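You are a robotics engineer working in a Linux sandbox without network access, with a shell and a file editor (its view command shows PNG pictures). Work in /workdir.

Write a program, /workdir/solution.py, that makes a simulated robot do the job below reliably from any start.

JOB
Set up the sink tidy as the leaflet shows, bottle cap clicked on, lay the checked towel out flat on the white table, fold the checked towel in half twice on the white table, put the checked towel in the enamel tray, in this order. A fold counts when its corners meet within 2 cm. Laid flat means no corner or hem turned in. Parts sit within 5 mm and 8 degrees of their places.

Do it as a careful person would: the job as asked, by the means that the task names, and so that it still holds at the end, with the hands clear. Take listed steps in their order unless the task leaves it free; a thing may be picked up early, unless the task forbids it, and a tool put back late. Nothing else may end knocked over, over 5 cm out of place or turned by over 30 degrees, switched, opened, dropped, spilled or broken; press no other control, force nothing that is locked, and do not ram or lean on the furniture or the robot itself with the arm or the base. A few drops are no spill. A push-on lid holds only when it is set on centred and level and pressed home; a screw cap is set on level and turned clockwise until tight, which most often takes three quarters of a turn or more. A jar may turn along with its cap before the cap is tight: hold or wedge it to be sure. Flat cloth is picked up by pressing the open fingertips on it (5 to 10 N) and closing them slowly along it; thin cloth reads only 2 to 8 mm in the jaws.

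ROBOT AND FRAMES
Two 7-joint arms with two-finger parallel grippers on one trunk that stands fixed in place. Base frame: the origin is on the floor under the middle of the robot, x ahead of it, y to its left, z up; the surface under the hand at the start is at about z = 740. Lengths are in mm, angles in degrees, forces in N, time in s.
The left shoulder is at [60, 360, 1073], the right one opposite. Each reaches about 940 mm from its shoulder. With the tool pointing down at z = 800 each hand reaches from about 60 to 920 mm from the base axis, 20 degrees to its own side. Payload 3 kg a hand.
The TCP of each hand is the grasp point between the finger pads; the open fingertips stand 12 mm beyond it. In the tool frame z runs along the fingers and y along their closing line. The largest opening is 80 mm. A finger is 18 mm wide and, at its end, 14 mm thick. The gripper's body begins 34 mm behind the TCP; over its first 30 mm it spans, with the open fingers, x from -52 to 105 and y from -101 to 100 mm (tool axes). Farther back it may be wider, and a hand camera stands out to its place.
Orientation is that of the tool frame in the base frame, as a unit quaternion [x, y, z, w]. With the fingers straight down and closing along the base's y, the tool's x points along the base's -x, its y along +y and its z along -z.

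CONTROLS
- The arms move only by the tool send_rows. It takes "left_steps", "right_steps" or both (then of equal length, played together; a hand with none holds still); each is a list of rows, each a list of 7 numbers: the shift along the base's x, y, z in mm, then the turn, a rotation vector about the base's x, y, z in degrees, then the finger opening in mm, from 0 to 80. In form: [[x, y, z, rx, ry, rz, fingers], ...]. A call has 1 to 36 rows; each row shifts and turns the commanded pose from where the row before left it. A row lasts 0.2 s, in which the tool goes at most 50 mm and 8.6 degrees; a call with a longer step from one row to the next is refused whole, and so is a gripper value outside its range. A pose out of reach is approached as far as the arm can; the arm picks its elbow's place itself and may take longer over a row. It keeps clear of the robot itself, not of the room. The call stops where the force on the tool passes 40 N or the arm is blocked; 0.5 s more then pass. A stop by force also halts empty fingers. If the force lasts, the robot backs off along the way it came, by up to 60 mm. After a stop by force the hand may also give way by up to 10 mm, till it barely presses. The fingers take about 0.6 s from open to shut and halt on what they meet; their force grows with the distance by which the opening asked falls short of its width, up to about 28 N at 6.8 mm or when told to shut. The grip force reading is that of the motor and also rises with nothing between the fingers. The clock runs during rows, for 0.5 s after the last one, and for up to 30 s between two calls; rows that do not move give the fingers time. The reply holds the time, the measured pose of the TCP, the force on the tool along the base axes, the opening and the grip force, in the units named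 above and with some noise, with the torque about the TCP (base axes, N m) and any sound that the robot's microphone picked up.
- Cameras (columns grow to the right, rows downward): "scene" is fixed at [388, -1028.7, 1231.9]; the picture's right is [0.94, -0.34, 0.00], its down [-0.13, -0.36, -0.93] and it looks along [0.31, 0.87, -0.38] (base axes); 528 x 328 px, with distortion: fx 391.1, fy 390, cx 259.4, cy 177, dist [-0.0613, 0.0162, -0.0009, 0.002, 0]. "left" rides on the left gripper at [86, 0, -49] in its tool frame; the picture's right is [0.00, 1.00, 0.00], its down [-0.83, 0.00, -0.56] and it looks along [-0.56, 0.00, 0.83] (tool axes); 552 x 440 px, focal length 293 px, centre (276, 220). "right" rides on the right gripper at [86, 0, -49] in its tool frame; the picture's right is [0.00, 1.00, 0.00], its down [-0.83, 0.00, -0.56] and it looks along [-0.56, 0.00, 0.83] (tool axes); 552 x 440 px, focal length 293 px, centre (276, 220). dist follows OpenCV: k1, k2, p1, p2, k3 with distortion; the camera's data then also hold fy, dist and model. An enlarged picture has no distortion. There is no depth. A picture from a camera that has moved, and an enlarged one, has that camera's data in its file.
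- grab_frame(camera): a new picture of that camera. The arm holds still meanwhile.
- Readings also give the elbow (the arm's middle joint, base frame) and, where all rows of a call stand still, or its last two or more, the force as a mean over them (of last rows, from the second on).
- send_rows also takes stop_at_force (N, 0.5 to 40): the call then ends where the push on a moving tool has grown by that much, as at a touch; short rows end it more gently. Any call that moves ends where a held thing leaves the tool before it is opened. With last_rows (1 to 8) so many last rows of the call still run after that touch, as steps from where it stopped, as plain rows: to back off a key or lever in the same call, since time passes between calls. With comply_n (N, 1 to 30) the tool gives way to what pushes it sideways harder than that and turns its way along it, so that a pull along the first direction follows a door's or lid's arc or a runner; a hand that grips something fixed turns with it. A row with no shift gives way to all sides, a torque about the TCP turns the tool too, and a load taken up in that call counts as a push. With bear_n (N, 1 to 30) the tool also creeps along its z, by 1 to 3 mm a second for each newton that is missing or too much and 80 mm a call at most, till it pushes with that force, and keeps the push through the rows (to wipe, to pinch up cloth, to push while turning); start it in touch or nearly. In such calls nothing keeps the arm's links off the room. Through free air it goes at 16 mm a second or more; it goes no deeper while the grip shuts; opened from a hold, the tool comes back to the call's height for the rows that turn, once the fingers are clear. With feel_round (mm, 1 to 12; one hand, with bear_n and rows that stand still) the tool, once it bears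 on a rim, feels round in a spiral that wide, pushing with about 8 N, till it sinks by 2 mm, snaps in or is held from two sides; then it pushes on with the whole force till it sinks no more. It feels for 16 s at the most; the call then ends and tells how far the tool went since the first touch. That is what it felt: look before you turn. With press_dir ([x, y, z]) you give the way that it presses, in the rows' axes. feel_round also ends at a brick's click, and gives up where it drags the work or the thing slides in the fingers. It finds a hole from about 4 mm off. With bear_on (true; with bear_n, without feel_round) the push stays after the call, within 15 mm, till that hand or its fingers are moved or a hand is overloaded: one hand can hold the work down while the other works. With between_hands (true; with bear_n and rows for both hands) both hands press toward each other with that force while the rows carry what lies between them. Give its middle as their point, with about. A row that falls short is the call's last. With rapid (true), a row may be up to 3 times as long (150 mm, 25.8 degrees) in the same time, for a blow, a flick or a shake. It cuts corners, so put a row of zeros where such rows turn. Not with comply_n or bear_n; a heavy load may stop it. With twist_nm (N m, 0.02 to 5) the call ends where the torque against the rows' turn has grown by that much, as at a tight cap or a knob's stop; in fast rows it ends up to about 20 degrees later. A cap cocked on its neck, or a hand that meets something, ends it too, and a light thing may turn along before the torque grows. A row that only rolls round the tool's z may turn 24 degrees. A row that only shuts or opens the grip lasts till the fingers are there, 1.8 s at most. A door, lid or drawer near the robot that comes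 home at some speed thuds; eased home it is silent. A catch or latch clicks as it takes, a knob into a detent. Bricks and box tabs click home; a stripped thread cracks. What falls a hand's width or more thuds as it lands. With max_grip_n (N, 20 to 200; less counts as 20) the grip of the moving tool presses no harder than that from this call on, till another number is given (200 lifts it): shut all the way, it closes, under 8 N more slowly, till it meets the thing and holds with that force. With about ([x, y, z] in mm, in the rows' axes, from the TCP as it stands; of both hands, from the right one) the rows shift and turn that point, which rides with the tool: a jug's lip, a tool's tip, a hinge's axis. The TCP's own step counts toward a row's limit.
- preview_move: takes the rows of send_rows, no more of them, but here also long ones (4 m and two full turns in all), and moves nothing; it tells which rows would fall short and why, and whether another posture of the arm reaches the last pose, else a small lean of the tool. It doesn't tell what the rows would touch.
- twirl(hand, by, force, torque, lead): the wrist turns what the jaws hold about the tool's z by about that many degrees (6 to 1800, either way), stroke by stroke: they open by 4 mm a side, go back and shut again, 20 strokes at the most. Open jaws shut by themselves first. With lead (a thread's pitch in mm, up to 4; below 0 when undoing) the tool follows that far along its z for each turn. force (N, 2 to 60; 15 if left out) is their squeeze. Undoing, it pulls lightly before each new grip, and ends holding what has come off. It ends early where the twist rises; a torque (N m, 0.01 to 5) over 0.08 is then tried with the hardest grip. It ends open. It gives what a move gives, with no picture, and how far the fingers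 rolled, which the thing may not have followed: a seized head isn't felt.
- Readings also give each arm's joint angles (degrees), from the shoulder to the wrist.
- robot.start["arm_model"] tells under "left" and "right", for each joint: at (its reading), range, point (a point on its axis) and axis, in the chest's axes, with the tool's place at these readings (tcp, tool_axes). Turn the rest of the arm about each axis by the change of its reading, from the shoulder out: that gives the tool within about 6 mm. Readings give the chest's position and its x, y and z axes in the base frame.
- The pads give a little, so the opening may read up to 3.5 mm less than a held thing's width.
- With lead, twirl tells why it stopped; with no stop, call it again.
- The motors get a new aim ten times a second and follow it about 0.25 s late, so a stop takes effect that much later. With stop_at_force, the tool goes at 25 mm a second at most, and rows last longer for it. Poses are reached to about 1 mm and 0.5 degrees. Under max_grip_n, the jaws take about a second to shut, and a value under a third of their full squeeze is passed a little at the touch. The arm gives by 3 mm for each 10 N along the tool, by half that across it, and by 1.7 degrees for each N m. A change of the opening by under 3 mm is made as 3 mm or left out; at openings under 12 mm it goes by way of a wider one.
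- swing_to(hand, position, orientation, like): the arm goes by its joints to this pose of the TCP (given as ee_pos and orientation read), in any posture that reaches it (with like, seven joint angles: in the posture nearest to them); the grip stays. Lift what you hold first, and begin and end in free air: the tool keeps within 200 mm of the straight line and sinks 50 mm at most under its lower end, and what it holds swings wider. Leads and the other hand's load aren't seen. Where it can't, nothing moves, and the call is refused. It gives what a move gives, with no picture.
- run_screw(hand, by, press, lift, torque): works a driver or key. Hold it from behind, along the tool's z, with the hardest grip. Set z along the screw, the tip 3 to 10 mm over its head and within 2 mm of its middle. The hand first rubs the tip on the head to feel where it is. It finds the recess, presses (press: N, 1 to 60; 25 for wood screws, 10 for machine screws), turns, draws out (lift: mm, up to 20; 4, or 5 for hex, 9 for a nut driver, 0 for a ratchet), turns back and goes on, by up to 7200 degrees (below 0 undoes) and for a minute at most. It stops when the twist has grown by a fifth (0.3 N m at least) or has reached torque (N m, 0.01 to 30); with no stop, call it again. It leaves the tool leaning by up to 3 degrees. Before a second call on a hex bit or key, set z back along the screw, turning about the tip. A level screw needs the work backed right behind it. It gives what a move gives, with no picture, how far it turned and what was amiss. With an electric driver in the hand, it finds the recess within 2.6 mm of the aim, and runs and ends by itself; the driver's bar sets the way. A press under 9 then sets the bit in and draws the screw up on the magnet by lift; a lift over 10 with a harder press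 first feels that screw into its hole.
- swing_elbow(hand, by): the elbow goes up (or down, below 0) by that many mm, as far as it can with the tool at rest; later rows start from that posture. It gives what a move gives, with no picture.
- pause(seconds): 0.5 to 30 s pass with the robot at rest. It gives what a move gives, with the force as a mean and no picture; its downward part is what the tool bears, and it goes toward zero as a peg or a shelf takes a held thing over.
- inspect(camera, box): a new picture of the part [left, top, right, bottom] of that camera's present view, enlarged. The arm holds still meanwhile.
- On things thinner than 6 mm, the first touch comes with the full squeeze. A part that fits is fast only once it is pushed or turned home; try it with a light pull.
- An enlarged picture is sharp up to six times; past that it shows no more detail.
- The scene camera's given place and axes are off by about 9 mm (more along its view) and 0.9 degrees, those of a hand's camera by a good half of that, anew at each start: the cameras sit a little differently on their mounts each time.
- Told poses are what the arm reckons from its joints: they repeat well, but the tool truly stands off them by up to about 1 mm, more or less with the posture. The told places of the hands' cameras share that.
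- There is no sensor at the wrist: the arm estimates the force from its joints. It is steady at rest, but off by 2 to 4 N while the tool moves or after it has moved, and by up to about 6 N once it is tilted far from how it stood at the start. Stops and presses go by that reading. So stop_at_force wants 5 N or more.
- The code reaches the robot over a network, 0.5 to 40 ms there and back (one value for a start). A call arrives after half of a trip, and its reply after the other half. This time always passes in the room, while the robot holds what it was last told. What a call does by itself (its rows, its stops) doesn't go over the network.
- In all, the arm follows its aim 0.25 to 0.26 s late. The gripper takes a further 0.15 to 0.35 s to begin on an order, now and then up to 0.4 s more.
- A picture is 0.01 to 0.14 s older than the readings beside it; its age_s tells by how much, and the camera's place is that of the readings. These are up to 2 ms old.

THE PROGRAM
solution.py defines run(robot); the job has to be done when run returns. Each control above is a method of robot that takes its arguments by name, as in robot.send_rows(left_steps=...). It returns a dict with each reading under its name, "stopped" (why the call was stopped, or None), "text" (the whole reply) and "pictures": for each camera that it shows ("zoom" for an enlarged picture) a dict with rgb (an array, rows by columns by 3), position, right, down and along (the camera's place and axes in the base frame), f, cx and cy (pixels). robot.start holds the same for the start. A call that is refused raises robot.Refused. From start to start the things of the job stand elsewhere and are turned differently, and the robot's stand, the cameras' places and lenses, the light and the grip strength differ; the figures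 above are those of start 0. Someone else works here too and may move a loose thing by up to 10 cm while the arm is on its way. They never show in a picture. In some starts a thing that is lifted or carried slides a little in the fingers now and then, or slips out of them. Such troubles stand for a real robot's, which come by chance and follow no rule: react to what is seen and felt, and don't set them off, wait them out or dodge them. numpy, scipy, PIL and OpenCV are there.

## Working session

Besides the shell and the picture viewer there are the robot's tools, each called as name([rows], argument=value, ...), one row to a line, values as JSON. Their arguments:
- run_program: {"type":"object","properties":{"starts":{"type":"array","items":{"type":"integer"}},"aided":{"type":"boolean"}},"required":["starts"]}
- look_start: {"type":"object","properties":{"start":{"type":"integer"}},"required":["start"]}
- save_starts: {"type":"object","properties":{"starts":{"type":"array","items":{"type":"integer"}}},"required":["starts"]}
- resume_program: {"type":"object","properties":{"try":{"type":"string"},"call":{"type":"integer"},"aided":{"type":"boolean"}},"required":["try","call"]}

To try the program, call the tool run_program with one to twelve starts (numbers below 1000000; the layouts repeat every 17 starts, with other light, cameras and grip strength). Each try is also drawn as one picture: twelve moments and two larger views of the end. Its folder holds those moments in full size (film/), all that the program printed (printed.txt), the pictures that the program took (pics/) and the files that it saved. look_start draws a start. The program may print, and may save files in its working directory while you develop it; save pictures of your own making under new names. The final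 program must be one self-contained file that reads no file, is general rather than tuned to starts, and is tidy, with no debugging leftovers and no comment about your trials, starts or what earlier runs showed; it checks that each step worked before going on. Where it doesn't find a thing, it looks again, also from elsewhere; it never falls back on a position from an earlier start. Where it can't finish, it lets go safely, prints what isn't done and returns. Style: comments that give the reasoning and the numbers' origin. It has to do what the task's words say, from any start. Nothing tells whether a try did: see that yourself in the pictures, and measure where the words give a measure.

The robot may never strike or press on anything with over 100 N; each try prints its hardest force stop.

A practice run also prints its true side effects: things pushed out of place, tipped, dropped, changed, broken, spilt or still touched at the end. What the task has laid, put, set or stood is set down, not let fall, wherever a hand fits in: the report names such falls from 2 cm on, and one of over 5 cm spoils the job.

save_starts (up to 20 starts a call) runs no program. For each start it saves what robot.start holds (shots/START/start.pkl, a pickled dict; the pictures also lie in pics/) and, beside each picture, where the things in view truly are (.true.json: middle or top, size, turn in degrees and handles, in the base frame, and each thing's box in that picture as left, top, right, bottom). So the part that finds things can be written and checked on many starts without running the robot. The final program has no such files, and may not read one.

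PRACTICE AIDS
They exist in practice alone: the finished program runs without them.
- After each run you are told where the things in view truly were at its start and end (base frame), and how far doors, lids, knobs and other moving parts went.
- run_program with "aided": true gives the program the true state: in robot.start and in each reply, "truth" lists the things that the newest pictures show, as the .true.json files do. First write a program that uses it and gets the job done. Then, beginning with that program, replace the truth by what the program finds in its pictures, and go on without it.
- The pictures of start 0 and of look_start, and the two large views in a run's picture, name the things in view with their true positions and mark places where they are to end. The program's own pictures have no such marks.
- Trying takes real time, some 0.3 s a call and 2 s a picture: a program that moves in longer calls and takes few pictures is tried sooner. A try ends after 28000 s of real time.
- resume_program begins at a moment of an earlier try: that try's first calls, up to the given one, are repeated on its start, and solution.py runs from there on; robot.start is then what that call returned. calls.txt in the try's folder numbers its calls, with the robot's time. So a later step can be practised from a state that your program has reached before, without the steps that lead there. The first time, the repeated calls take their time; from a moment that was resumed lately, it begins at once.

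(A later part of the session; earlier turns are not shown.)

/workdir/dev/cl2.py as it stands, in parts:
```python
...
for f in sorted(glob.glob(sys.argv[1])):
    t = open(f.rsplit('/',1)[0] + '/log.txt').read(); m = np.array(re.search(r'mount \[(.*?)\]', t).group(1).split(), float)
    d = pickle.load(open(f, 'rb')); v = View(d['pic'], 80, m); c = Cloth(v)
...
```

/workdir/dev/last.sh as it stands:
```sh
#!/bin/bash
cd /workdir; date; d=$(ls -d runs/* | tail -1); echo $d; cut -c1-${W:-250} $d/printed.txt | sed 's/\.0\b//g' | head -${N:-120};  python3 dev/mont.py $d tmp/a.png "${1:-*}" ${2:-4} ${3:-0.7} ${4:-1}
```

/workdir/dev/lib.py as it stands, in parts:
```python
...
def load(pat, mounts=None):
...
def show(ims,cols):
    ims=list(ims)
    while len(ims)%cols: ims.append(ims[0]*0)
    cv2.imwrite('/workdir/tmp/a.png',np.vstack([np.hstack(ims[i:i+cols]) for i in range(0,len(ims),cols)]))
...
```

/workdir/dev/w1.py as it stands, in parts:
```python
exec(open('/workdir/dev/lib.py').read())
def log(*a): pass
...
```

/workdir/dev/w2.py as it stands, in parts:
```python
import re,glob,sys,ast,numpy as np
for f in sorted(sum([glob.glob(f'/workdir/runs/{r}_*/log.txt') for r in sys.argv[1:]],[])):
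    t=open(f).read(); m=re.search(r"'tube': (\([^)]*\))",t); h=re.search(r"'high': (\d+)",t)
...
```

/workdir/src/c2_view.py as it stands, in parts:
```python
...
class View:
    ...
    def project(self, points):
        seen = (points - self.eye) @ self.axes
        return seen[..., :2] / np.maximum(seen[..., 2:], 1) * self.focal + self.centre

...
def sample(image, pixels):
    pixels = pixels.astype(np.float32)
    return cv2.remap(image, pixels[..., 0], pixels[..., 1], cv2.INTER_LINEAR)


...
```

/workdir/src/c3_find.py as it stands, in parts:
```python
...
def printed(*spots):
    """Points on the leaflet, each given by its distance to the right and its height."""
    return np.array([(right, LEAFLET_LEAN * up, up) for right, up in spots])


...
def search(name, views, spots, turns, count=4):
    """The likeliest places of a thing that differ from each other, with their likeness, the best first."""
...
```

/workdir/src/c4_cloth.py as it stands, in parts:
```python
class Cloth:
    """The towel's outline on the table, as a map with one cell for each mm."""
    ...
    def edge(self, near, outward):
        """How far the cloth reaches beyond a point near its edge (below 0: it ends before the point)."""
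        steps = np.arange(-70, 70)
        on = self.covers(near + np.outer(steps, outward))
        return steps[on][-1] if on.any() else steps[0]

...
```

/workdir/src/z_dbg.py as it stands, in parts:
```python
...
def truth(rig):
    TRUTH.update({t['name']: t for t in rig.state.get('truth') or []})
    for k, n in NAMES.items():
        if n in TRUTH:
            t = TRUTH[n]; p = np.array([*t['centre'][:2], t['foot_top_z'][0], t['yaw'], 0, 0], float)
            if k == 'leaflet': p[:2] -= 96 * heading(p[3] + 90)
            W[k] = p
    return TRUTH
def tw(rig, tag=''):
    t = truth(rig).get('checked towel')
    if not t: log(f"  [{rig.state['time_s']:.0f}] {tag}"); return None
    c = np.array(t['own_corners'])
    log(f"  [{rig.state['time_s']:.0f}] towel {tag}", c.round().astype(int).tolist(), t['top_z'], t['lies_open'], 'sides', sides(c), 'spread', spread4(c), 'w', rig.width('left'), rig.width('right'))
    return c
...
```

```bash
cd /workdir && cat > dev/w3.py <<'E'
exec(open('/workdir/dev/lib.py').read())
def log(*a): pass
import re
ims=[]
for run in sorted(glob.glob('/workdir/runs/049_*')+glob.glob('/workdir/runs/050_*')):
    if not glob.glob(run+'/*_fold2.pkl'): continue
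    m=re.search(r'mount \[(.*?)\]',open(run+'/log.txt').read()); M=np.array(m.group(1).split(),float)
    v=load(run+'/*_fold2.pkl',{'left':M,'right':M})[-1]
    c=np.array(v.truth['checked towel']['own_corners']); d=c-c[1]
    cl=Cloth(v,8); left=cl.left
    ends=[np.mean([cl.edge(cl.middle+s*120*left+a*cl.ahead,s*left) for a in A])+120 for s in (-1,1) for A in ((-70,-60,-50),(50,60,70))]
    L=[(cl.middle-c[1][:2])@left+e for e in ends[2:]]
    w=re.search(r'h1\d\d (\[.*?\])',open(run+'/printed.txt').read()).group(1)
    print(run[14:],w,'fold at',np.round(L,1),'len',round(ends[0]+ends[2],1),round(ends[1]+ends[3],1),'c2',d[2].astype(int),'c3',d[3].astype(int),' c2-2L',round(d[2,1]-2*(L[0]-255)),'c3-2L',round(d[3,1]-2*(L[0]-255)))
    P=np.dstack([*np.meshgrid(c[1][0]+np.arange(190,-20,-0.7),c[1][1]+np.arange(90,-30,-0.7),indexing='ij'),np.full((300,172),746.)])
    im=sample(v.rgb,v.project(P))[:,:,::-1].astype(np.uint8).copy(); cv2.putText(im,run[14:].replace('start','')+' %d %d'%(d[2,1],d[3,1]),(2,12),0,0.45,(255,0,0),1); ims.append(im)
show(ims,8)
E
python3 dev/w3.py
```

```text
049_start0 [12.5, 4.9] fold at [246.9 240.9] len 249.0 247.3 c2 [4 1 6] c3 [-2 -2  5]  c2-2L 17 c3-2L 14
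049_start1 [4.6, 4.6] fold at [247.2 243.2] len 251.0 247.7 c2 [2 3 6] c3 [-7  0  5]  c2-2L 19 c3-2L 16
049_start11 [7.6, 7.2] fold at [266.  257.7] len 266.3 252.7 c2 [-2 29 15] c3 [-7 20  4]  c2-2L 7 c3-2L -2
049_start12 [15.2, 15.1] fold at [241.5 245.5] len 251.0 262.7 c2 [-1  2  9] c3 [ -6 -10   7]  c2-2L 29 c3-2L 17
049_start14 [6.5, 5.3] fold at [258.7 249. ] len 260.3 248.0 c2 [ 0 23  7] c3 [-2  6  7]  c2-2L 16 c3-2L -1
049_start15 [3.5, 3.8] fold at [244.6 240.2] len 247.0 248.0 c2 [ 4  2 12] c3 [-2 -2  3]  c2-2L 23 c3-2L 19
049_start16 [5.5, 3.1] fold at [238.7 230. ] len 258.0 250.7 c2 [-17   4  18] c3 [-20 -17   8]  c2-2L 37 c3-2L 16
049_start3 [7.4, 6.8] fold at [265.2 257.9] len 268.3 253.7 c2 [ 1 29  7] c3 [-8 21  6]  c2-2L 9 c3-2L 1
049_start5 [7.8, 7.0] fold at [267.2 258.2] len 269.0 254.7 c2 [ 1 31 13] c3 [-5 23  4]  c2-2L 7 c3-2L -1
049_start6 [14.2, 4.4] fold at [231.2 236.2] len 239.0 243.7 c2 [22 -9  5] c3 [42 -8  6]  c2-2L 39 c3-2L 40
049_start7 [15.4, 15.4] fold at [245.3 247.6] len 251.7 260.3 c2 [ 1  1 12] c3 [-5 -7  2]  c2-2L 20 c3-2L 12
049_start8 [11.8, 3.5] fold at [254. 245.] len 259.0 250.0 c2 [-3 17  6] c3 [-6  4  4]  c2-2L 19 c3-2L 6
050_start0 [4.9, 4.9, 4.9] fold at [238.4 246. ] len 251.3 262.3 c2 [ 0 -8  6] c3 [  2 -15   6]  c2-2L 25 c3-2L 18
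050_start10 [13.4, 3.8, 4.2] fold at [246.4 245.7] len 248.7 250.3 c2 [12 -3  9] c3 [ 4 -4  3]  c2-2L 14 c3-2L 13
050_start11 [6.5, 6.1, 6.1] fold at [254.3 249.3] len 255.7 249.7 c2 [ 5 11  7] c3 [8 3 8]  c2-2L 12 c3-2L 4
050_start12 [14.8, 14.8, 14.8] fold at [238.3 240.3] len 252.3 262.7 c2 [ 3 -8  9] c3 [  4 -14   5]  c2-2L 25 c3-2L 19
050_start16 [5.0, 3.8, 4.1] fold at [252.7 244.7] len 258.0 251.0 c2 [ 1 10 15] c3 [ 4 -6  5]  c2-2L 15 c3-2L -1
050_start2 [4.7, 3.9, 3.9] fold at [250.2 246.5] len 252.0 250.7 c2 [2 8 5] c3 [ 2 -4  3]  c2-2L 18 c3-2L 6
050_start3 [14.0, 3.2, 3.4] fold at [240. 236.] len 248.7 245.0 c2 [13 -5 11] c3 [ 7 -8  7]  c2-2L 25 c3-2L 22
050_start4 [15.0, 15.0, 15.0] fold at [230.9 244.9] len 247.7 266.7 c2 [ -4 -13   6] c3 [ -4 -17   5]  c2-2L 35 c3-2L 31
050_start5 [3.3, 3.3, 3.3] fold at [248.1 240.1] len 257.0 248.3 c2 [0 4 5] c3 [  3 -10   7]  c2-2L 18 c3-2L 4
050_start6 [3.6, 3.6, 3.8] fold at [238.7 241. ] len 249.7 260.3 c2 [ 1 -9  7] c3 [ 1 -6  5]  c2-2L 24 c3-2L 27
050_start9 [7.8, 5.9, 5.9] fold at [251.3 244.3] len 256.0 249.0 c2 [ 3 10 12] c3 [2 2 5]  c2-2L 17 c3-2L 9
```

View /workdir/tmp/a.png

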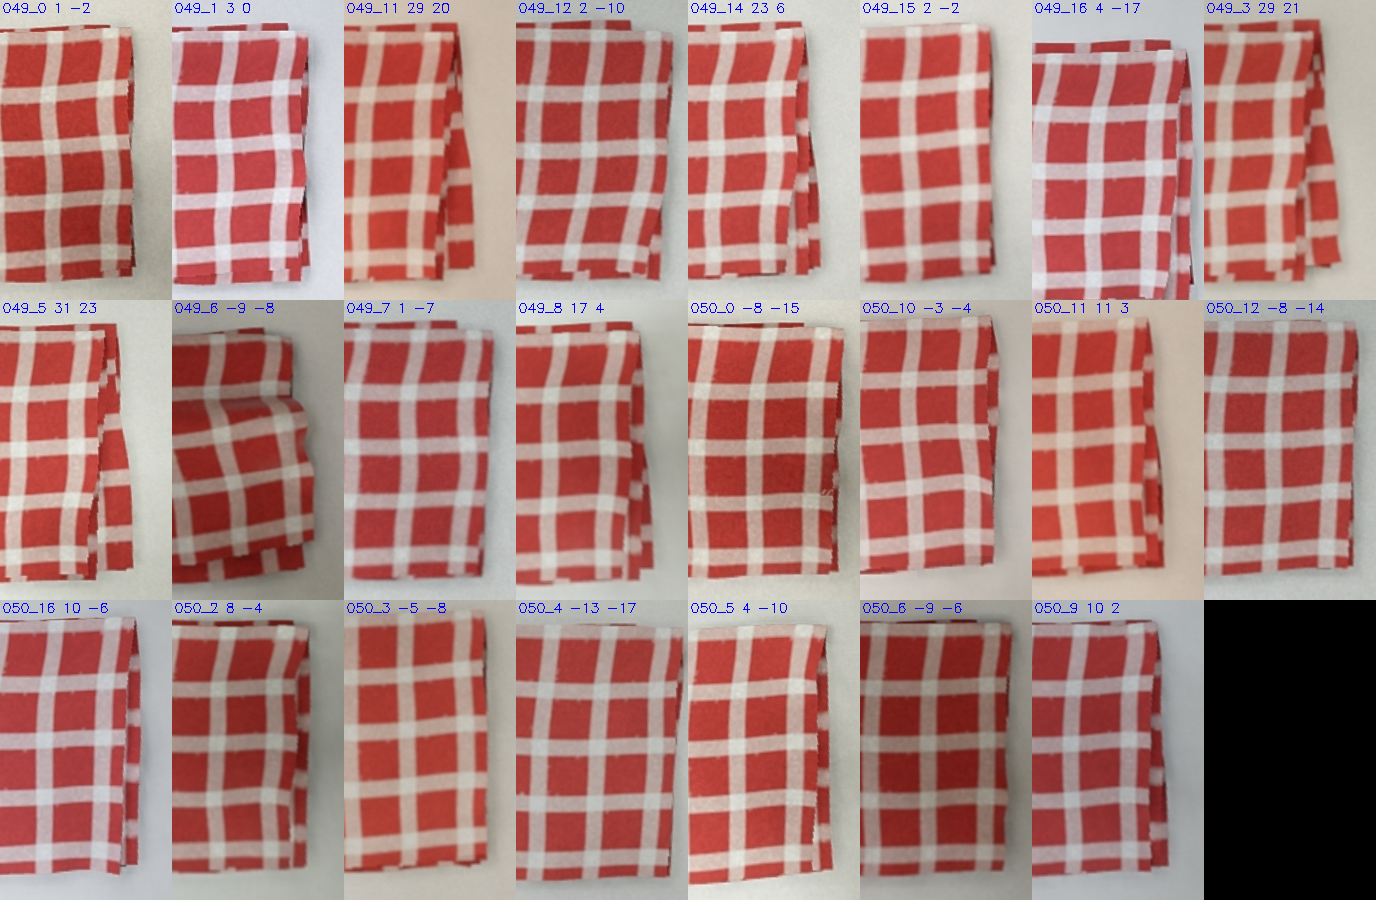

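```bash
cd /workdir; wc -l src/*.py dev/*.py; cat src/a_head.py src/b_rig.py
```

```text
    49 src/a_head.py
   149 src/b_rig.py
   125 src/c1_shapes.py
   159 src/c2_view.py
   155 src/c3_find.py
    56 src/c4_cloth.py
    62 src/d_plan.py
   163 src/e_room.py
   198 src/f_tidy.py
   371 src/g_towel.py
    47 src/z_dbg.py
   115 dev/base.py
    20 dev/cl.py
     8 dev/cl2.py
    18 dev/clear.py
     9 dev/crop.py
    18 dev/e1.py
    25 dev/e2.py
    47 dev/e3.py
    46 dev/e4.py
    13 dev/e5.py
    11 dev/e6.py
    49 dev/e7.py
    55 dev/e8.py
    22 dev/e9.py
     4 dev/ed.py
    46 dev/f1.py
    91 dev/f2.py
    89 dev/f3.py
    12 dev/f4.py
   212 dev/g1.py
    93 dev/h0.py
   142 dev/h1.py
   180 dev/h2.py
   194 dev/h3.py
    74 dev/k0.py
    90 dev/k1.py
    56 dev/k2.py
   113 dev/k3.py
   144 dev/k4.py
    31 dev/lay2.py
    44 dev/layouts.py
    43 dev/lib.py
   132 dev/m0.py
    67 dev/m1.py
    17 dev/mont.py
    27 dev/n1.py
    18 dev/n2.py
    34 dev/o1.py
    49 dev/o2.py
     5 dev/o2r.py
    26 dev/o3.py
     4 dev/o3r.py
    28 dev/p1.py
    20 dev/p2.py
    11 dev/pk.py
    13 dev/pm.py
    23 dev/q1.py
     3 dev/r.py
    13 dev/sim0.py
    12 dev/t1.py
    35 dev/u1.py
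    73 dev/u2.py
    52 dev/u3.py
    13 dev/u4.py
     9 dev/v1.py
    10 dev/v2.py
    20 dev/w1.py
    10 dev/w2.py
    17 dev/w3.py
  4389 total
import cv2
import numpy as np
from scipy import ndimage
from scipy.optimize import least_squares
from scipy.spatial.transform import Rotation

TABLE = 740.0
HANDS = ('left', 'right')
SHOULDER = {'left': np.array([60.0, 360.0]), 'right': np.array([60.0, -360.0])}
SHOULDER_HEIGHT = 1073.0
FINGERS_DOWN = Rotation.from_quat([0, 1, 0, 0])
UP = np.array([0, 0, 1.0, 0, 0, 0])
CAMERA_AT = np.array([86.0, 0.0, -49.0])
CAMERA_AXES = np.array([[0, 1, 0], [-0.8255, 0, -0.5644], [-0.5644, 0, 0.8255]]).T  # right, down, along


class GiveUp(Exception):
    """A step could not be done."""


def heading(degrees):
    return np.array([np.cos(np.radians(degrees)), np.sin(np.radians(degrees))])


def bearing(vector):
    return np.degrees(np.arctan2(vector[1], vector[0]))


def wrap(angle, middle=0.0, period=360.0):
    """The angle, changed by whole periods to lie nearest to middle."""
    return (angle - middle + period / 2) % period - period / 2 + middle


def unit(vector):
    return vector / np.linalg.norm(vector)


def pose(xy, z, yaw, pitch=0.0, roll=0.0):
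    return np.array([xy[0], xy[1], z, yaw, pitch, roll], float)


def at_height(at, z):
    return np.r_[at[:2], z, at[3:]]


def attitude(at):
    return Rotation.from_euler('ZYX', at[3:], degrees=True) * FINGERS_DOWN


class Rig:
    """The robot, with the newest readings and the pose each hand was last told."""

    def __init__(self, robot):
        self.robot = robot
        self.state = dict(robot.start)
        self.aim = {hand: self.measured(hand) for hand in HANDS}
        self.grip = {hand: min(80.0, self.width(hand)) for hand in HANDS}

    def call(self, name, **arguments):
        reply = getattr(self.robot, name)(**arguments)
        self.state.update(reply)
        for l in reply['text'].split('\n'):  #D
            if any(k in l.lower() for k in ('sound', 'click', 'thud', 'feel', 'felt')): log('   HEARD', l[:260])  #D
        return reply

    def measured(self, hand):
        at = np.array(self.state[hand + '_ee_pos'], float)
        turn = Rotation.from_quat(self.state[hand + '_orientation']) * FINGERS_DOWN.inv()
        yaw, pitch, roll = turn.as_euler('ZYX', degrees=True)
        return pose(at, at[2], wrap(yaw, middle_yaw(hand, at)), pitch, roll)

    def force(self, hand):
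        return np.array(self.state[hand + '_wrist_force'], float)

    def width(self, hand):
        return self.state[hand + '_grip_width']

    def rows(self, legs, turn_step=8.2):
        """Rows along straight legs; a leg is a dict of goals by hand, with its step in mm a row."""
        hands = [hand for hand in HANDS if any(hand in leg for leg in legs)]
        at = {hand: self.aim[hand] for hand in hands}
        rows = {hand: [] for hand in hands}
        for leg in legs:
            way = {hand: leg.get(hand, at[hand]) - at[hand] for hand in hands}
            count = max(max(np.linalg.norm(w[:3]) / leg.get('step', 45), np.abs(w[3:]).sum() / turn_step, 1)
                        for w in way.values())
            count = int(np.ceil(count))
            for hand in hands:
                for _ in range(count):
                    goal = at[hand] + way[hand] / count
                    turn = (attitude(goal) * attitude(at[hand]).inv()).as_rotvec(degrees=True)
                    rows[hand].append([float(v) for v in (*(goal - at[hand])[:3], *turn, self.grip[hand])])
                    at[hand] = goal
        for hand in hands:  # the arm follows late, and is to be at rest when the call returns
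            rows[hand].append([0.0] * 6 + [self.grip[hand]])
        return rows, at

    def move(self, *legs, **options):
        """Runs the legs; returns why the motion ended early, or None."""
        rows, goals = self.rows(legs)
        stopped = None
        for first in range(0, len(next(iter(rows.values()))), 36):
            steps = {hand + '_steps': rows[hand][first:first + 36] for hand in rows}
            reply = self.call('send_rows', **steps, **options)
            stopped = reply['stopped'] or ('short' if 'short by' in reply['text'] else None)
            if stopped == 'short': log('   SHORT', np.round(list(goals.values())).tolist(), [l[:10] + l[62:150] for l in reply['text'].split('\n') if 'short' in l])  #D
            elif stopped and 'as was asked' not in stopped: log('   STOP', stopped[:90], np.round([self.measured(h) for h in goals]).tolist())  #D
            if stopped:
                break
        misses = {hand: np.linalg.norm(self.measured(hand)[:3] - goal[:3]) for hand, goal in goals.items()}
        if stopped == 'short' and max(misses.values()) < 10:
            stopped = None
        for hand, goal in goals.items():
            self.aim[hand] = goal if misses[hand] < 6 and not stopped else self.measured(hand)
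        return stopped

    def reaches(self, hand, poses):
        """Whether the arm could go through the poses; nothing moves."""
        rows = self.rows([{hand: at, 'step': 200} for at in poses], 40)[0][hand]
        try:
            text = self.robot.preview_move(**{hand + '_steps': rows})['text']
        except self.robot.Refused:
            return False
        log('   preview', len(rows), text[:200].replace('\n', ' '))  #D
        return 'short by' not in text

    def go(self, hand, goal, step=45, **options):
        return self.move({hand: goal, 'step': step}, **options)

    def shifted(self, hands, by, step=45):
        return {**{hand: self.aim[hand] + np.r_[by, 0, 0, 0] for hand in hands}, 'step': step}

    def shift(self, hands, by, step=45, **options):
        return self.move(self.shifted(hands, by, step), **options)

    def swing(self, hand, goal):
        """Goes by the joints, to the posture with the elbow on top; tells whether there was a way."""
        try:
            self.call('swing_to', hand=hand, position=goal[:3].tolist(), like=upright_joints(hand, goal).tolist(),
                      orientation=attitude(goal).as_quat().tolist())
        except self.robot.Refused:
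            log('   swing refused', hand, np.round(goal).tolist())  #D
            return False
        self.aim[hand] = goal if np.linalg.norm(self.measured(hand)[:3] - goal[:3]) < 6 else self.measured(hand)
        return True

    def unwind(self, hand):
        """Long runs of rows let the elbow drift sideways, toward the joints' stops; this sets it upright."""
        drift = np.array(self.state[hand + '_joint angles']) - upright_joints(hand, self.aim[hand])
        if np.abs(drift[[0, 2]]).max() > 22:
            self.swing(hand, self.aim[hand])

    def jaws(self, hands, opening, **options):
        self.grip.update({hand: float(opening) for hand in hands})
        steps = {hand + '_steps': [[0.0] * 6 + [float(opening)]] for hand in hands}
        return self.call('send_rows', **steps, **options)['stopped']

    def jaws_one_sided(self, hand, opening, still, pace):
        """Works the jaws by pace mm a row while the hand follows, so that the finger on the side still stays where
        it is. The gripper answers about a row later than the arm, so one of them is given a row's start."""
        first = self.grip[hand]
        count = int(np.ceil(abs(opening - first) / pace))
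        shares = np.clip(np.arange(count + 4) / count, 0, 1)
        later = np.r_[0, shares[:-1]]
        moves, widths = (shares, later) if opening < first else (later, shares)
        way = (first - opening) / 2 * still
        steps = [[*map(float, share * way), 0.0, 0.0, 0.0, 0.0, float(first + width * (opening - first))]
                 for share, width in zip(np.diff(moves), widths[1:])]
        self.call('send_rows', **{hand + '_steps': steps}, max_grip_n=200)
        self.aim[hand] = self.aim[hand] + np.r_[way, 0, 0, 0, 0]
        self.grip[hand] = float(opening)


def middle_yaw(hand, xy):
    """The yaw at the middle of the last joint's range (-209 to 119 degrees)."""
    return bearing(xy[:2] - SHOULDER[hand]) + (45 if hand == 'right' else -45)


def wrist_of(hand, at):
    """The wrist from the shoulder. By the arm model it lies 210 mm behind the TCP and 88 mm to the near side."""
    axis = attitude(at).apply([0, 0, 1])
    arm = at[:3] - 210 * axis - np.r_[SHOULDER[hand], SHOULDER_HEIGHT]
    return arm - 88 * unit(arm - (arm @ axis) * axis)


def upright_joints(hand, at):
    """Roughly the joint angles for a pose with the elbow on top; the links are 327 and 393 mm long."""
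    wrist = wrist_of(hand, at)
    span = np.clip(np.linalg.norm(wrist), 220, 715)
    shoulder = (np.degrees(np.arccos(wrist[2] / np.linalg.norm(wrist)))
                - np.degrees(np.arccos((327 ** 2 + span ** 2 - 393 ** 2) / (2 * 327 * span))) - 14.6)
    elbow = 26.8 + np.degrees(np.arccos((span ** 2 - 327 ** 2 - 393 ** 2) / (2 * 327 * 393)))
    lean = at[4] * np.cos(np.radians(at[3] - bearing(wrist)))
    mirror = 1 if hand == 'right' else -1
    return np.array([mirror * bearing(wrist), shoulder, 0, elbow, 0, 180 - shoulder - elbow + lean,
                     mirror * (bearing(wrist) - at[3])])
```

```bash
cd /workdir; cat src/c1_shapes.py src/c2_view.py
```

```text
# A thing's place is (x, y, z of its foot, yaw, pitch, roll). Round things are given by their outline
# (radius, height) from the foot up, the others by length, width and height.
PROFILES = {
    'cup': [(26.8, 0), (26.8, 66)],
    'brush': [(19.5, 0), (20, 16), (21, 34), (18, 37), (9, 46), (9, 72), (14.7, 84), (14.5, 95), (11, 100), (4, 101)],
    'bottle': [(26.3, 0), (26.5, 83.5), (10.7, 100), (10.7, 114)],
    'cap': [(14.4, 0), (14.6, 13), (13, 17), (4.5, 19), (4.5, 27)]}
BLOCKS = {'tidy': (156, 110, 32), 'sponge': (83, 22.4, 57), 'squeezed sponge': (83, 16, 57), 'tray': (232, 316, 26)}
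HOLES, HOLE_RADIUS = ((-39, -16), (39, -16)), 28.0
CUP_BORE = 25.7
SLOT, SLOT_SIZE = (0, 36), (88, 25.5)
TABLE_TOP = np.array([0, 0, TABLE, 0, 0, 0])
LEAFLET_LEAN = 0.5  # mm back for each mm up


def axes_of(place):
    return Rotation.from_euler('ZYX', place[3:], degrees=True).as_matrix()


def to_base(place, points):
    return points @ axes_of(place).T + place[:3]


def to_own(place, points):
    return (points - place[:3]) @ axes_of(place)


def grid(xs, ys, zs):
    return np.array(np.meshgrid(xs, ys, zs)).reshape(3, -1).T


def circle(count):
    return heading(np.arange(count) * 360 / count).T


def distance_to(name, place, points):
    """Signed distances of points from a thing."""
    x, y, up = np.moveaxis(to_own(place, points), -1, 0)
    if name in PROFILES:
        outline = np.array(PROFILES[name], float)
        chain = np.vstack([[0, 0], outline, [0, outline[-1, 1]]])
        out = np.hypot(x, y)
        gaps = []
        for (r, h), (dr, dh) in zip(chain, np.diff(chain, axis=0)):
            share = np.clip(((out - r) * dr + (up - h) * dh) / (dr * dr + dh * dh), 0, 1)
            gaps.append(np.hypot(out - r - share * dr, up - h - share * dh))
        inside = out < np.interp(up, outline[:, 1], outline[:, 0], left=0, right=0)
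        return np.min(gaps, axis=0) * np.where(inside, -1, 1)
    if name == 'table':
        return up
    if name == 'leaflet':  # its place is the middle of its lower edge; an A3 sheet
        beyond = np.array([np.abs(x) - 210, (LEAFLET_LEAN * up - y) * 0.9, up - 265])
    else:
        length, width, top = BLOCKS[name]
        beyond = np.array([np.abs(x) - length / 2, np.abs(y) - width / 2, np.abs(up - top / 2) - top / 2])
    return np.linalg.norm(np.maximum(beyond, 0), axis=0) + np.minimum(beyond.max(axis=0), 0)


def line_edge(start, end, margin):
    """Rows of (point, direction) along a straight edge, its ends left out."""
    start, end = np.array(start, float), np.array(end, float)
    length = np.linalg.norm(end - start)
    way = (end - start) / length
    return [np.r_[start + s * way, way] for s in np.arange(margin, length - margin + 0.1, max(3, length / 40))]


def ring_edge(middle, radius, height, directions):
    return [np.r_[middle + radius * d, height, -d[1], d[0], 0] for d in directions]


def frame_edges(middle, size, height):
    corners = [np.r_[np.add(middle, np.multiply(size, sign) / 2), height]
               for sign in ((-1, -1), (1, -1), (1, 1), (-1, 1))]
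    return [row for k in range(4) for row in line_edge(corners[k - 1], corners[k], 4)]


def block_outline(size, eye, margin):
    """The edges of a box between a face that the eye sees and one that it does not."""
    middle, half = np.array([0, 0, size[2] / 2]), np.array(size) / 2
    rows = []
    for along, a, b in ((0, 1, 2), (1, 2, 0), (2, 0, 1)):
        for sign_a, sign_b in ((-1, -1), (-1, 1), (1, -1), (1, 1)):
            if (sign_a * (eye - middle)[a] > half[a]) != (sign_b * (eye - middle)[b] > half[b]):
                ends = np.tile(half, (2, 1))
                ends[:, [a, b]] *= sign_a, sign_b
                ends[0, along] *= -1
                rows += line_edge(*(ends + middle), margin)
    return rows


def round_outline(profile, eye):
    """Where the lines of sight graze a turned thing: on its flanks, and on the rings where flanks meet."""
    outline = np.array(profile, float)
    steps = np.diff(outline, axis=0)
    normals = np.vstack([[0, -1], [unit(np.array([dh, -dr])) for dr, dh in steps], [0, 1]])
    rows = []
    for start, step, (out, up) in zip(outline, steps, normals[1:]):
        count = int(np.ceil(np.linalg.norm(step) / 4))
        for radius, height in start + np.outer((np.arange(count) + 0.5) / count, step):
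            cosine = (radius - up * (eye[2] - height) / out) / max(np.hypot(*eye[:2]), 1e-6)
            for side in (-1, 1) if abs(cosine) < 1 else ():
                d = heading(bearing(eye) + side * np.degrees(np.arccos(cosine)))
                rows.append(np.r_[radius * d, height, unit(np.r_[step[0] * d, step[1]])])
    for k, (radius, height) in enumerate(outline):
        around = circle(int(radius * 2.2))
        seen = [out * (around @ eye[:2] - radius) + up * (eye[2] - height) > 0 for out, up in normals[k:k + 2]]
        if normals[k + 1, 1] > normals[k, 1]:
            rows += ring_edge(np.zeros(2), radius, height, around[seen[0] != seen[1]])
    return rows


def edges_of(name, eye):
    """Rows of (point, direction), in the thing's frame, of the edges that show from the eye."""
    if name == 'tidy':
        length, width, top = BLOCKS[name]
        rows = frame_edges((0, 0), (length, width), top) + frame_edges(SLOT, SLOT_SIZE, top)
        rows += [row for hole in HOLES for row in ring_edge(np.array(hole), HOLE_RADIUS, top, circle(48))]
    elif name in BLOCKS:
        rows = block_outline(BLOCKS[name], eye, 25 if name == 'tray' else 5)
    else:
        rows = round_outline(PROFILES[name], eye)
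    if name == 'cup':  # the rim's inner edge shows far better than its outer one
        top = PROFILES[name][-1][1]
        rows = [row for row in rows if row[2] < top] + ring_edge(np.zeros(2), CUP_BORE, top, circle(60))
    return np.array(rows)
def ramp(value, low, high):
    return np.clip((value - low) / (high - low), 0, 1)


def colour_maps(rgb, tone):
    """The bounds lie between the things' colours as measured under many lights."""
    smooth = cv2.GaussianBlur(rgb, (0, 0), 0.6)
    bright = smooth.sum(axis=2)
    white = np.median(smooth[bright >= np.percentile(bright, 70)], axis=0)
    red, green, blue = np.moveaxis(smooth / white, -1, 0)
    total = red + green + blue + 0.08
    warm, sunny = np.log((red + 0.04) / (green + 0.04)), np.log((green + 0.04) / (blue + 0.04))
    yellow = ramp(sunny - 3.3 * warm, 0.05, 0.2) * ramp(warm, -0.12, 0) * ramp(green - blue, 0.1, 0.2)
    grey = ramp(np.abs(warm) + np.abs(sunny), 0.35, 0.2)
    grain = tone.mean(axis=2) - cv2.GaussianBlur(tone.mean(axis=2), (0, 0), 2)
    grain = cv2.GaussianBlur(np.abs(grain), (0, 0), 1.5)
    maps = {'red': np.minimum(red - green, 2 * (red - green - 2 * (green - blue))) / total,
            'wood': ramp(red - blue, 0.15, 0.25) * ramp(sunny - warm, -0.02, 0.06) * (1 - yellow),
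            'yellow': yellow,
            'green': ramp(-warm, 0.12, 0.3) * ramp(sunny, 0.02, 0.12),
            'blue': ramp(-warm, 0.02, 0.07) * ramp(-sunny, 0.03, 0.09),
            'black': ramp(total / 3, 0.45, 0.3) * grey,
            'steel': ramp(grain - np.median(grain), 0.004, 0.03) * cv2.erode(grey, np.ones((5, 5), np.uint8)),
            'white': np.minimum(total / 3, 1)}
    return {name: values.astype(np.float32) for name, values in maps.items()}


class View:
    """A picture of a hand's camera."""

    def __init__(self, picture, opening, mount):
        self.rgb = picture['rgb'].astype(np.float32)
        self.focal, self.centre = picture['f'], np.array([picture['cx'], picture['cy']]) - 0.5
        self.told_eye = np.array(picture['position'], float)
        self.told_axes = np.array([picture['right'], picture['down'], picture['along']], float).T
        self.tone = np.log(cv2.GaussianBlur(self.rgb, (0, 0), 0.7) + 40)
        self.colours = {}
        self.correct(mount)
        self.free = self.outside_fingers(opening)

    def correct(self, mount):
        """The mount is the camera's true shift (mm) and turn (degrees) from its told place, in its own axes."""
        self.eye = self.told_eye + self.told_axes @ mount[:3]
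        self.axes = self.told_axes @ Rotation.from_rotvec(mount[3:], degrees=True).as_matrix()

    def project(self, points):
        seen = (points - self.eye) @ self.axes
        return seen[..., :2] / np.maximum(seen[..., 2:], 1) * self.focal + self.centre

    def rays(self, pixels):
        return np.c_[(pixels - self.centre) / self.focal, np.ones(len(pixels))] @ self.axes.T

    def outside_fingers(self, opening):
        free = np.ones(self.rgb.shape[:2], np.float32)
        free[:3] = free[-3:] = free[:, :3] = free[:, -3:] = 0
        for side in (-1, 1):
            finger = np.vstack([grid([-11, 11], side * (opening / 2 + np.array([-1.5, 17])), [13, -12]),
                                grid([-14, 14], side * (opening / 2 + np.array([6, 42])), [-36])])
            hull = self.project(((finger - CAMERA_AT) @ CAMERA_AXES) @ self.told_axes.T + self.told_eye)
            cv2.fillConvexPoly(free, cv2.convexHull(hull.astype(np.int32)), 0)
        return free

    def shows(self, points, things):
        """Which points are in the picture, and hidden neither by the fingers nor by the things."""
        shown = sample(self.free, self.project(points)[None])[0] > 0.99
        toward = self.eye - points
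        toward /= np.linalg.norm(toward, axis=1, keepdims=True)
        sight = points[:, None] + toward[:, None] * np.arange(7, 150, 5)[:, None]
        for name, (place, margin) in things.items():
            shown &= distance_to(name, place, sight).min(axis=1) > margin
        return shown

    def colour(self, name):
        """A map of how much each pixel has the named colour, with the table taken as white."""
        if not self.colours:
            self.colours = colour_maps(self.rgb, self.tone)
        return self.colours[name]

    def contrast(self, pixels, normals, brighter):
        """How sharply the colour changes across the normals; with brighter, only a change to a lighter one counts."""
        change = sample(self.tone, pixels + 0.6 * normals) - sample(self.tone, pixels - 0.6 * normals)
        return np.linalg.norm(np.maximum(change, 0) if brighter else change, axis=-1)


def sample(image, pixels):
    pixels = pixels.astype(np.float32)
    return cv2.remap(image, pixels[..., 0], pixels[..., 1], cv2.INTER_LINEAR)


def match_edges(view, name, things, span):
    """Pairs the thing's edge points with the picture's edges. A wide span looks for one shift of the whole
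    outline, a narrow one searches across each edge. Gives rows of (own point, pixel, normal, contrast)."""
    place = things[name]
    edges = edges_of(name, to_own(place, view.eye))
    points = to_base(place, edges[:, :3])
    shown = view.shows(points, {other: (at, -0.8 if other == name else 2) for other, at in things.items()})
    if shown.sum() < 8:
        return np.empty((0, 8))
    edges, points = edges[shown], points[shown]
    pixels = view.project(points)
    along = view.project(points + edges[:, 3:] @ axes_of(place).T) - pixels
    along /= np.linalg.norm(along, axis=1, keepdims=True) + 1e-9
    normals = along[:, ::-1] * [1, -1]
    normals *= np.sign(((pixels - view.project(place[:3])) * normals).sum(axis=1, keepdims=True) + 1e-9)
    brighter = name == 'tray'  # its dark wall has an inner edge as sharp as the outer one
    if span > 6:
        shifts = grid(*[np.arange(-span, span + 1)] * 2, [0])[:, :2]
        score = np.sqrt(view.contrast(pixels[:, None] + shifts, normals[:, None], brighter)).mean(axis=0)
        return np.c_[edges[:, :3], pixels + shifts[score.argmax()], normals, np.ones(len(pixels))]
    offsets = np.arange(-span - 0.5, span + 0.6, 0.5)
    across = pixels[:, None] + offsets[:, None] * normals[:, None]
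    contrast = sum(view.contrast(across + k * along[:, None], normals[:, None], brighter)
                   for k in (-1.2, 0, 1.2)) / 3
    before, at, after = contrast[:, :-2], contrast[:, 1:-1], contrast[:, 2:]
    peaks = np.where((at > before) & (at >= after), at * np.exp(-(offsets[1:-1] / span) ** 2), 0)
    best = np.arange(len(peaks)), peaks.argmax(axis=1)
    fine = 0.25 * (before - after)[best] / np.minimum((before - 2 * at + after)[best], -1e-6)
    found = pixels + (offsets[1:-1][best[1]] + np.clip(fine, -0.3, 0.3))[:, None] * normals
    return np.c_[edges[:, :3], found, normals, np.where(peaks[best] > 0, at[best], 0)]


def fit_together(things, free, views, spans, mount=None):
    """Fits the free components of the things' places to the edges in the views, and the camera's mount if one is
    given (it is changed in place). Gives the places and, by name, the share of the outline that was met."""
    things = {name: place.copy() for name, place in things.items()}
    slots = [(name, k) for name in free for k in free[name]]
    for span in spans:
        matches = [(name, view, match_edges(view, name, things, span)) for name in free for view in views]
        weights = np.minimum(np.concatenate([rows[:, 7] for _, _, rows in matches]) / 0.25, 1)
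        if len(weights) < 15:
            return things, dict.fromkeys(free, 0.0)
        first = np.array([things[name][k] for name, k in slots])

        def misses(values):
            for (name, k), value in zip(slots, values):
                things[name][k] = value
            if mount is not None:
                mount[:] = values[len(slots):]
                for view in views:
                    view.correct(mount)
            return np.concatenate([((view.project(to_base(things[name], rows[:, :3])) - rows[:, 3:5]) * rows[:, 5:7])
                                   .sum(axis=1) for name, view, rows in matches])

        def cost(values):
            miss = misses(values)
            # The small terms hold what the pictures leave open; mounts are off by about 3 mm and 0.3 degrees.
            return np.r_[weights * miss / (1 + (miss / (0.25 * span)) ** 2) ** 0.25,
                         (values[:len(slots)] - first) * 0.02,
                         values[len(slots):] / np.repeat([3, 0.3], 3) if mount is not None else []]

        miss = misses(least_squares(cost, np.r_[first, mount if mount is not None else []], max_nfev=15).x)
    met = (np.abs(miss) < 1.3) & (weights > 0.25)
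    owner = np.concatenate([[name] * len(rows) for name, _, rows in matches])
    return things, {name: met[owner == name].sum() / max((owner == name).sum(), 15) for name in free}


def fit(name, place, views, others, free, spans=(9, 4, 2.5, 2), mount=None):
    things, met = fit_together({**others, name: place}, {name: free}, views, spans, mount)
    return things[name], met[name]
```

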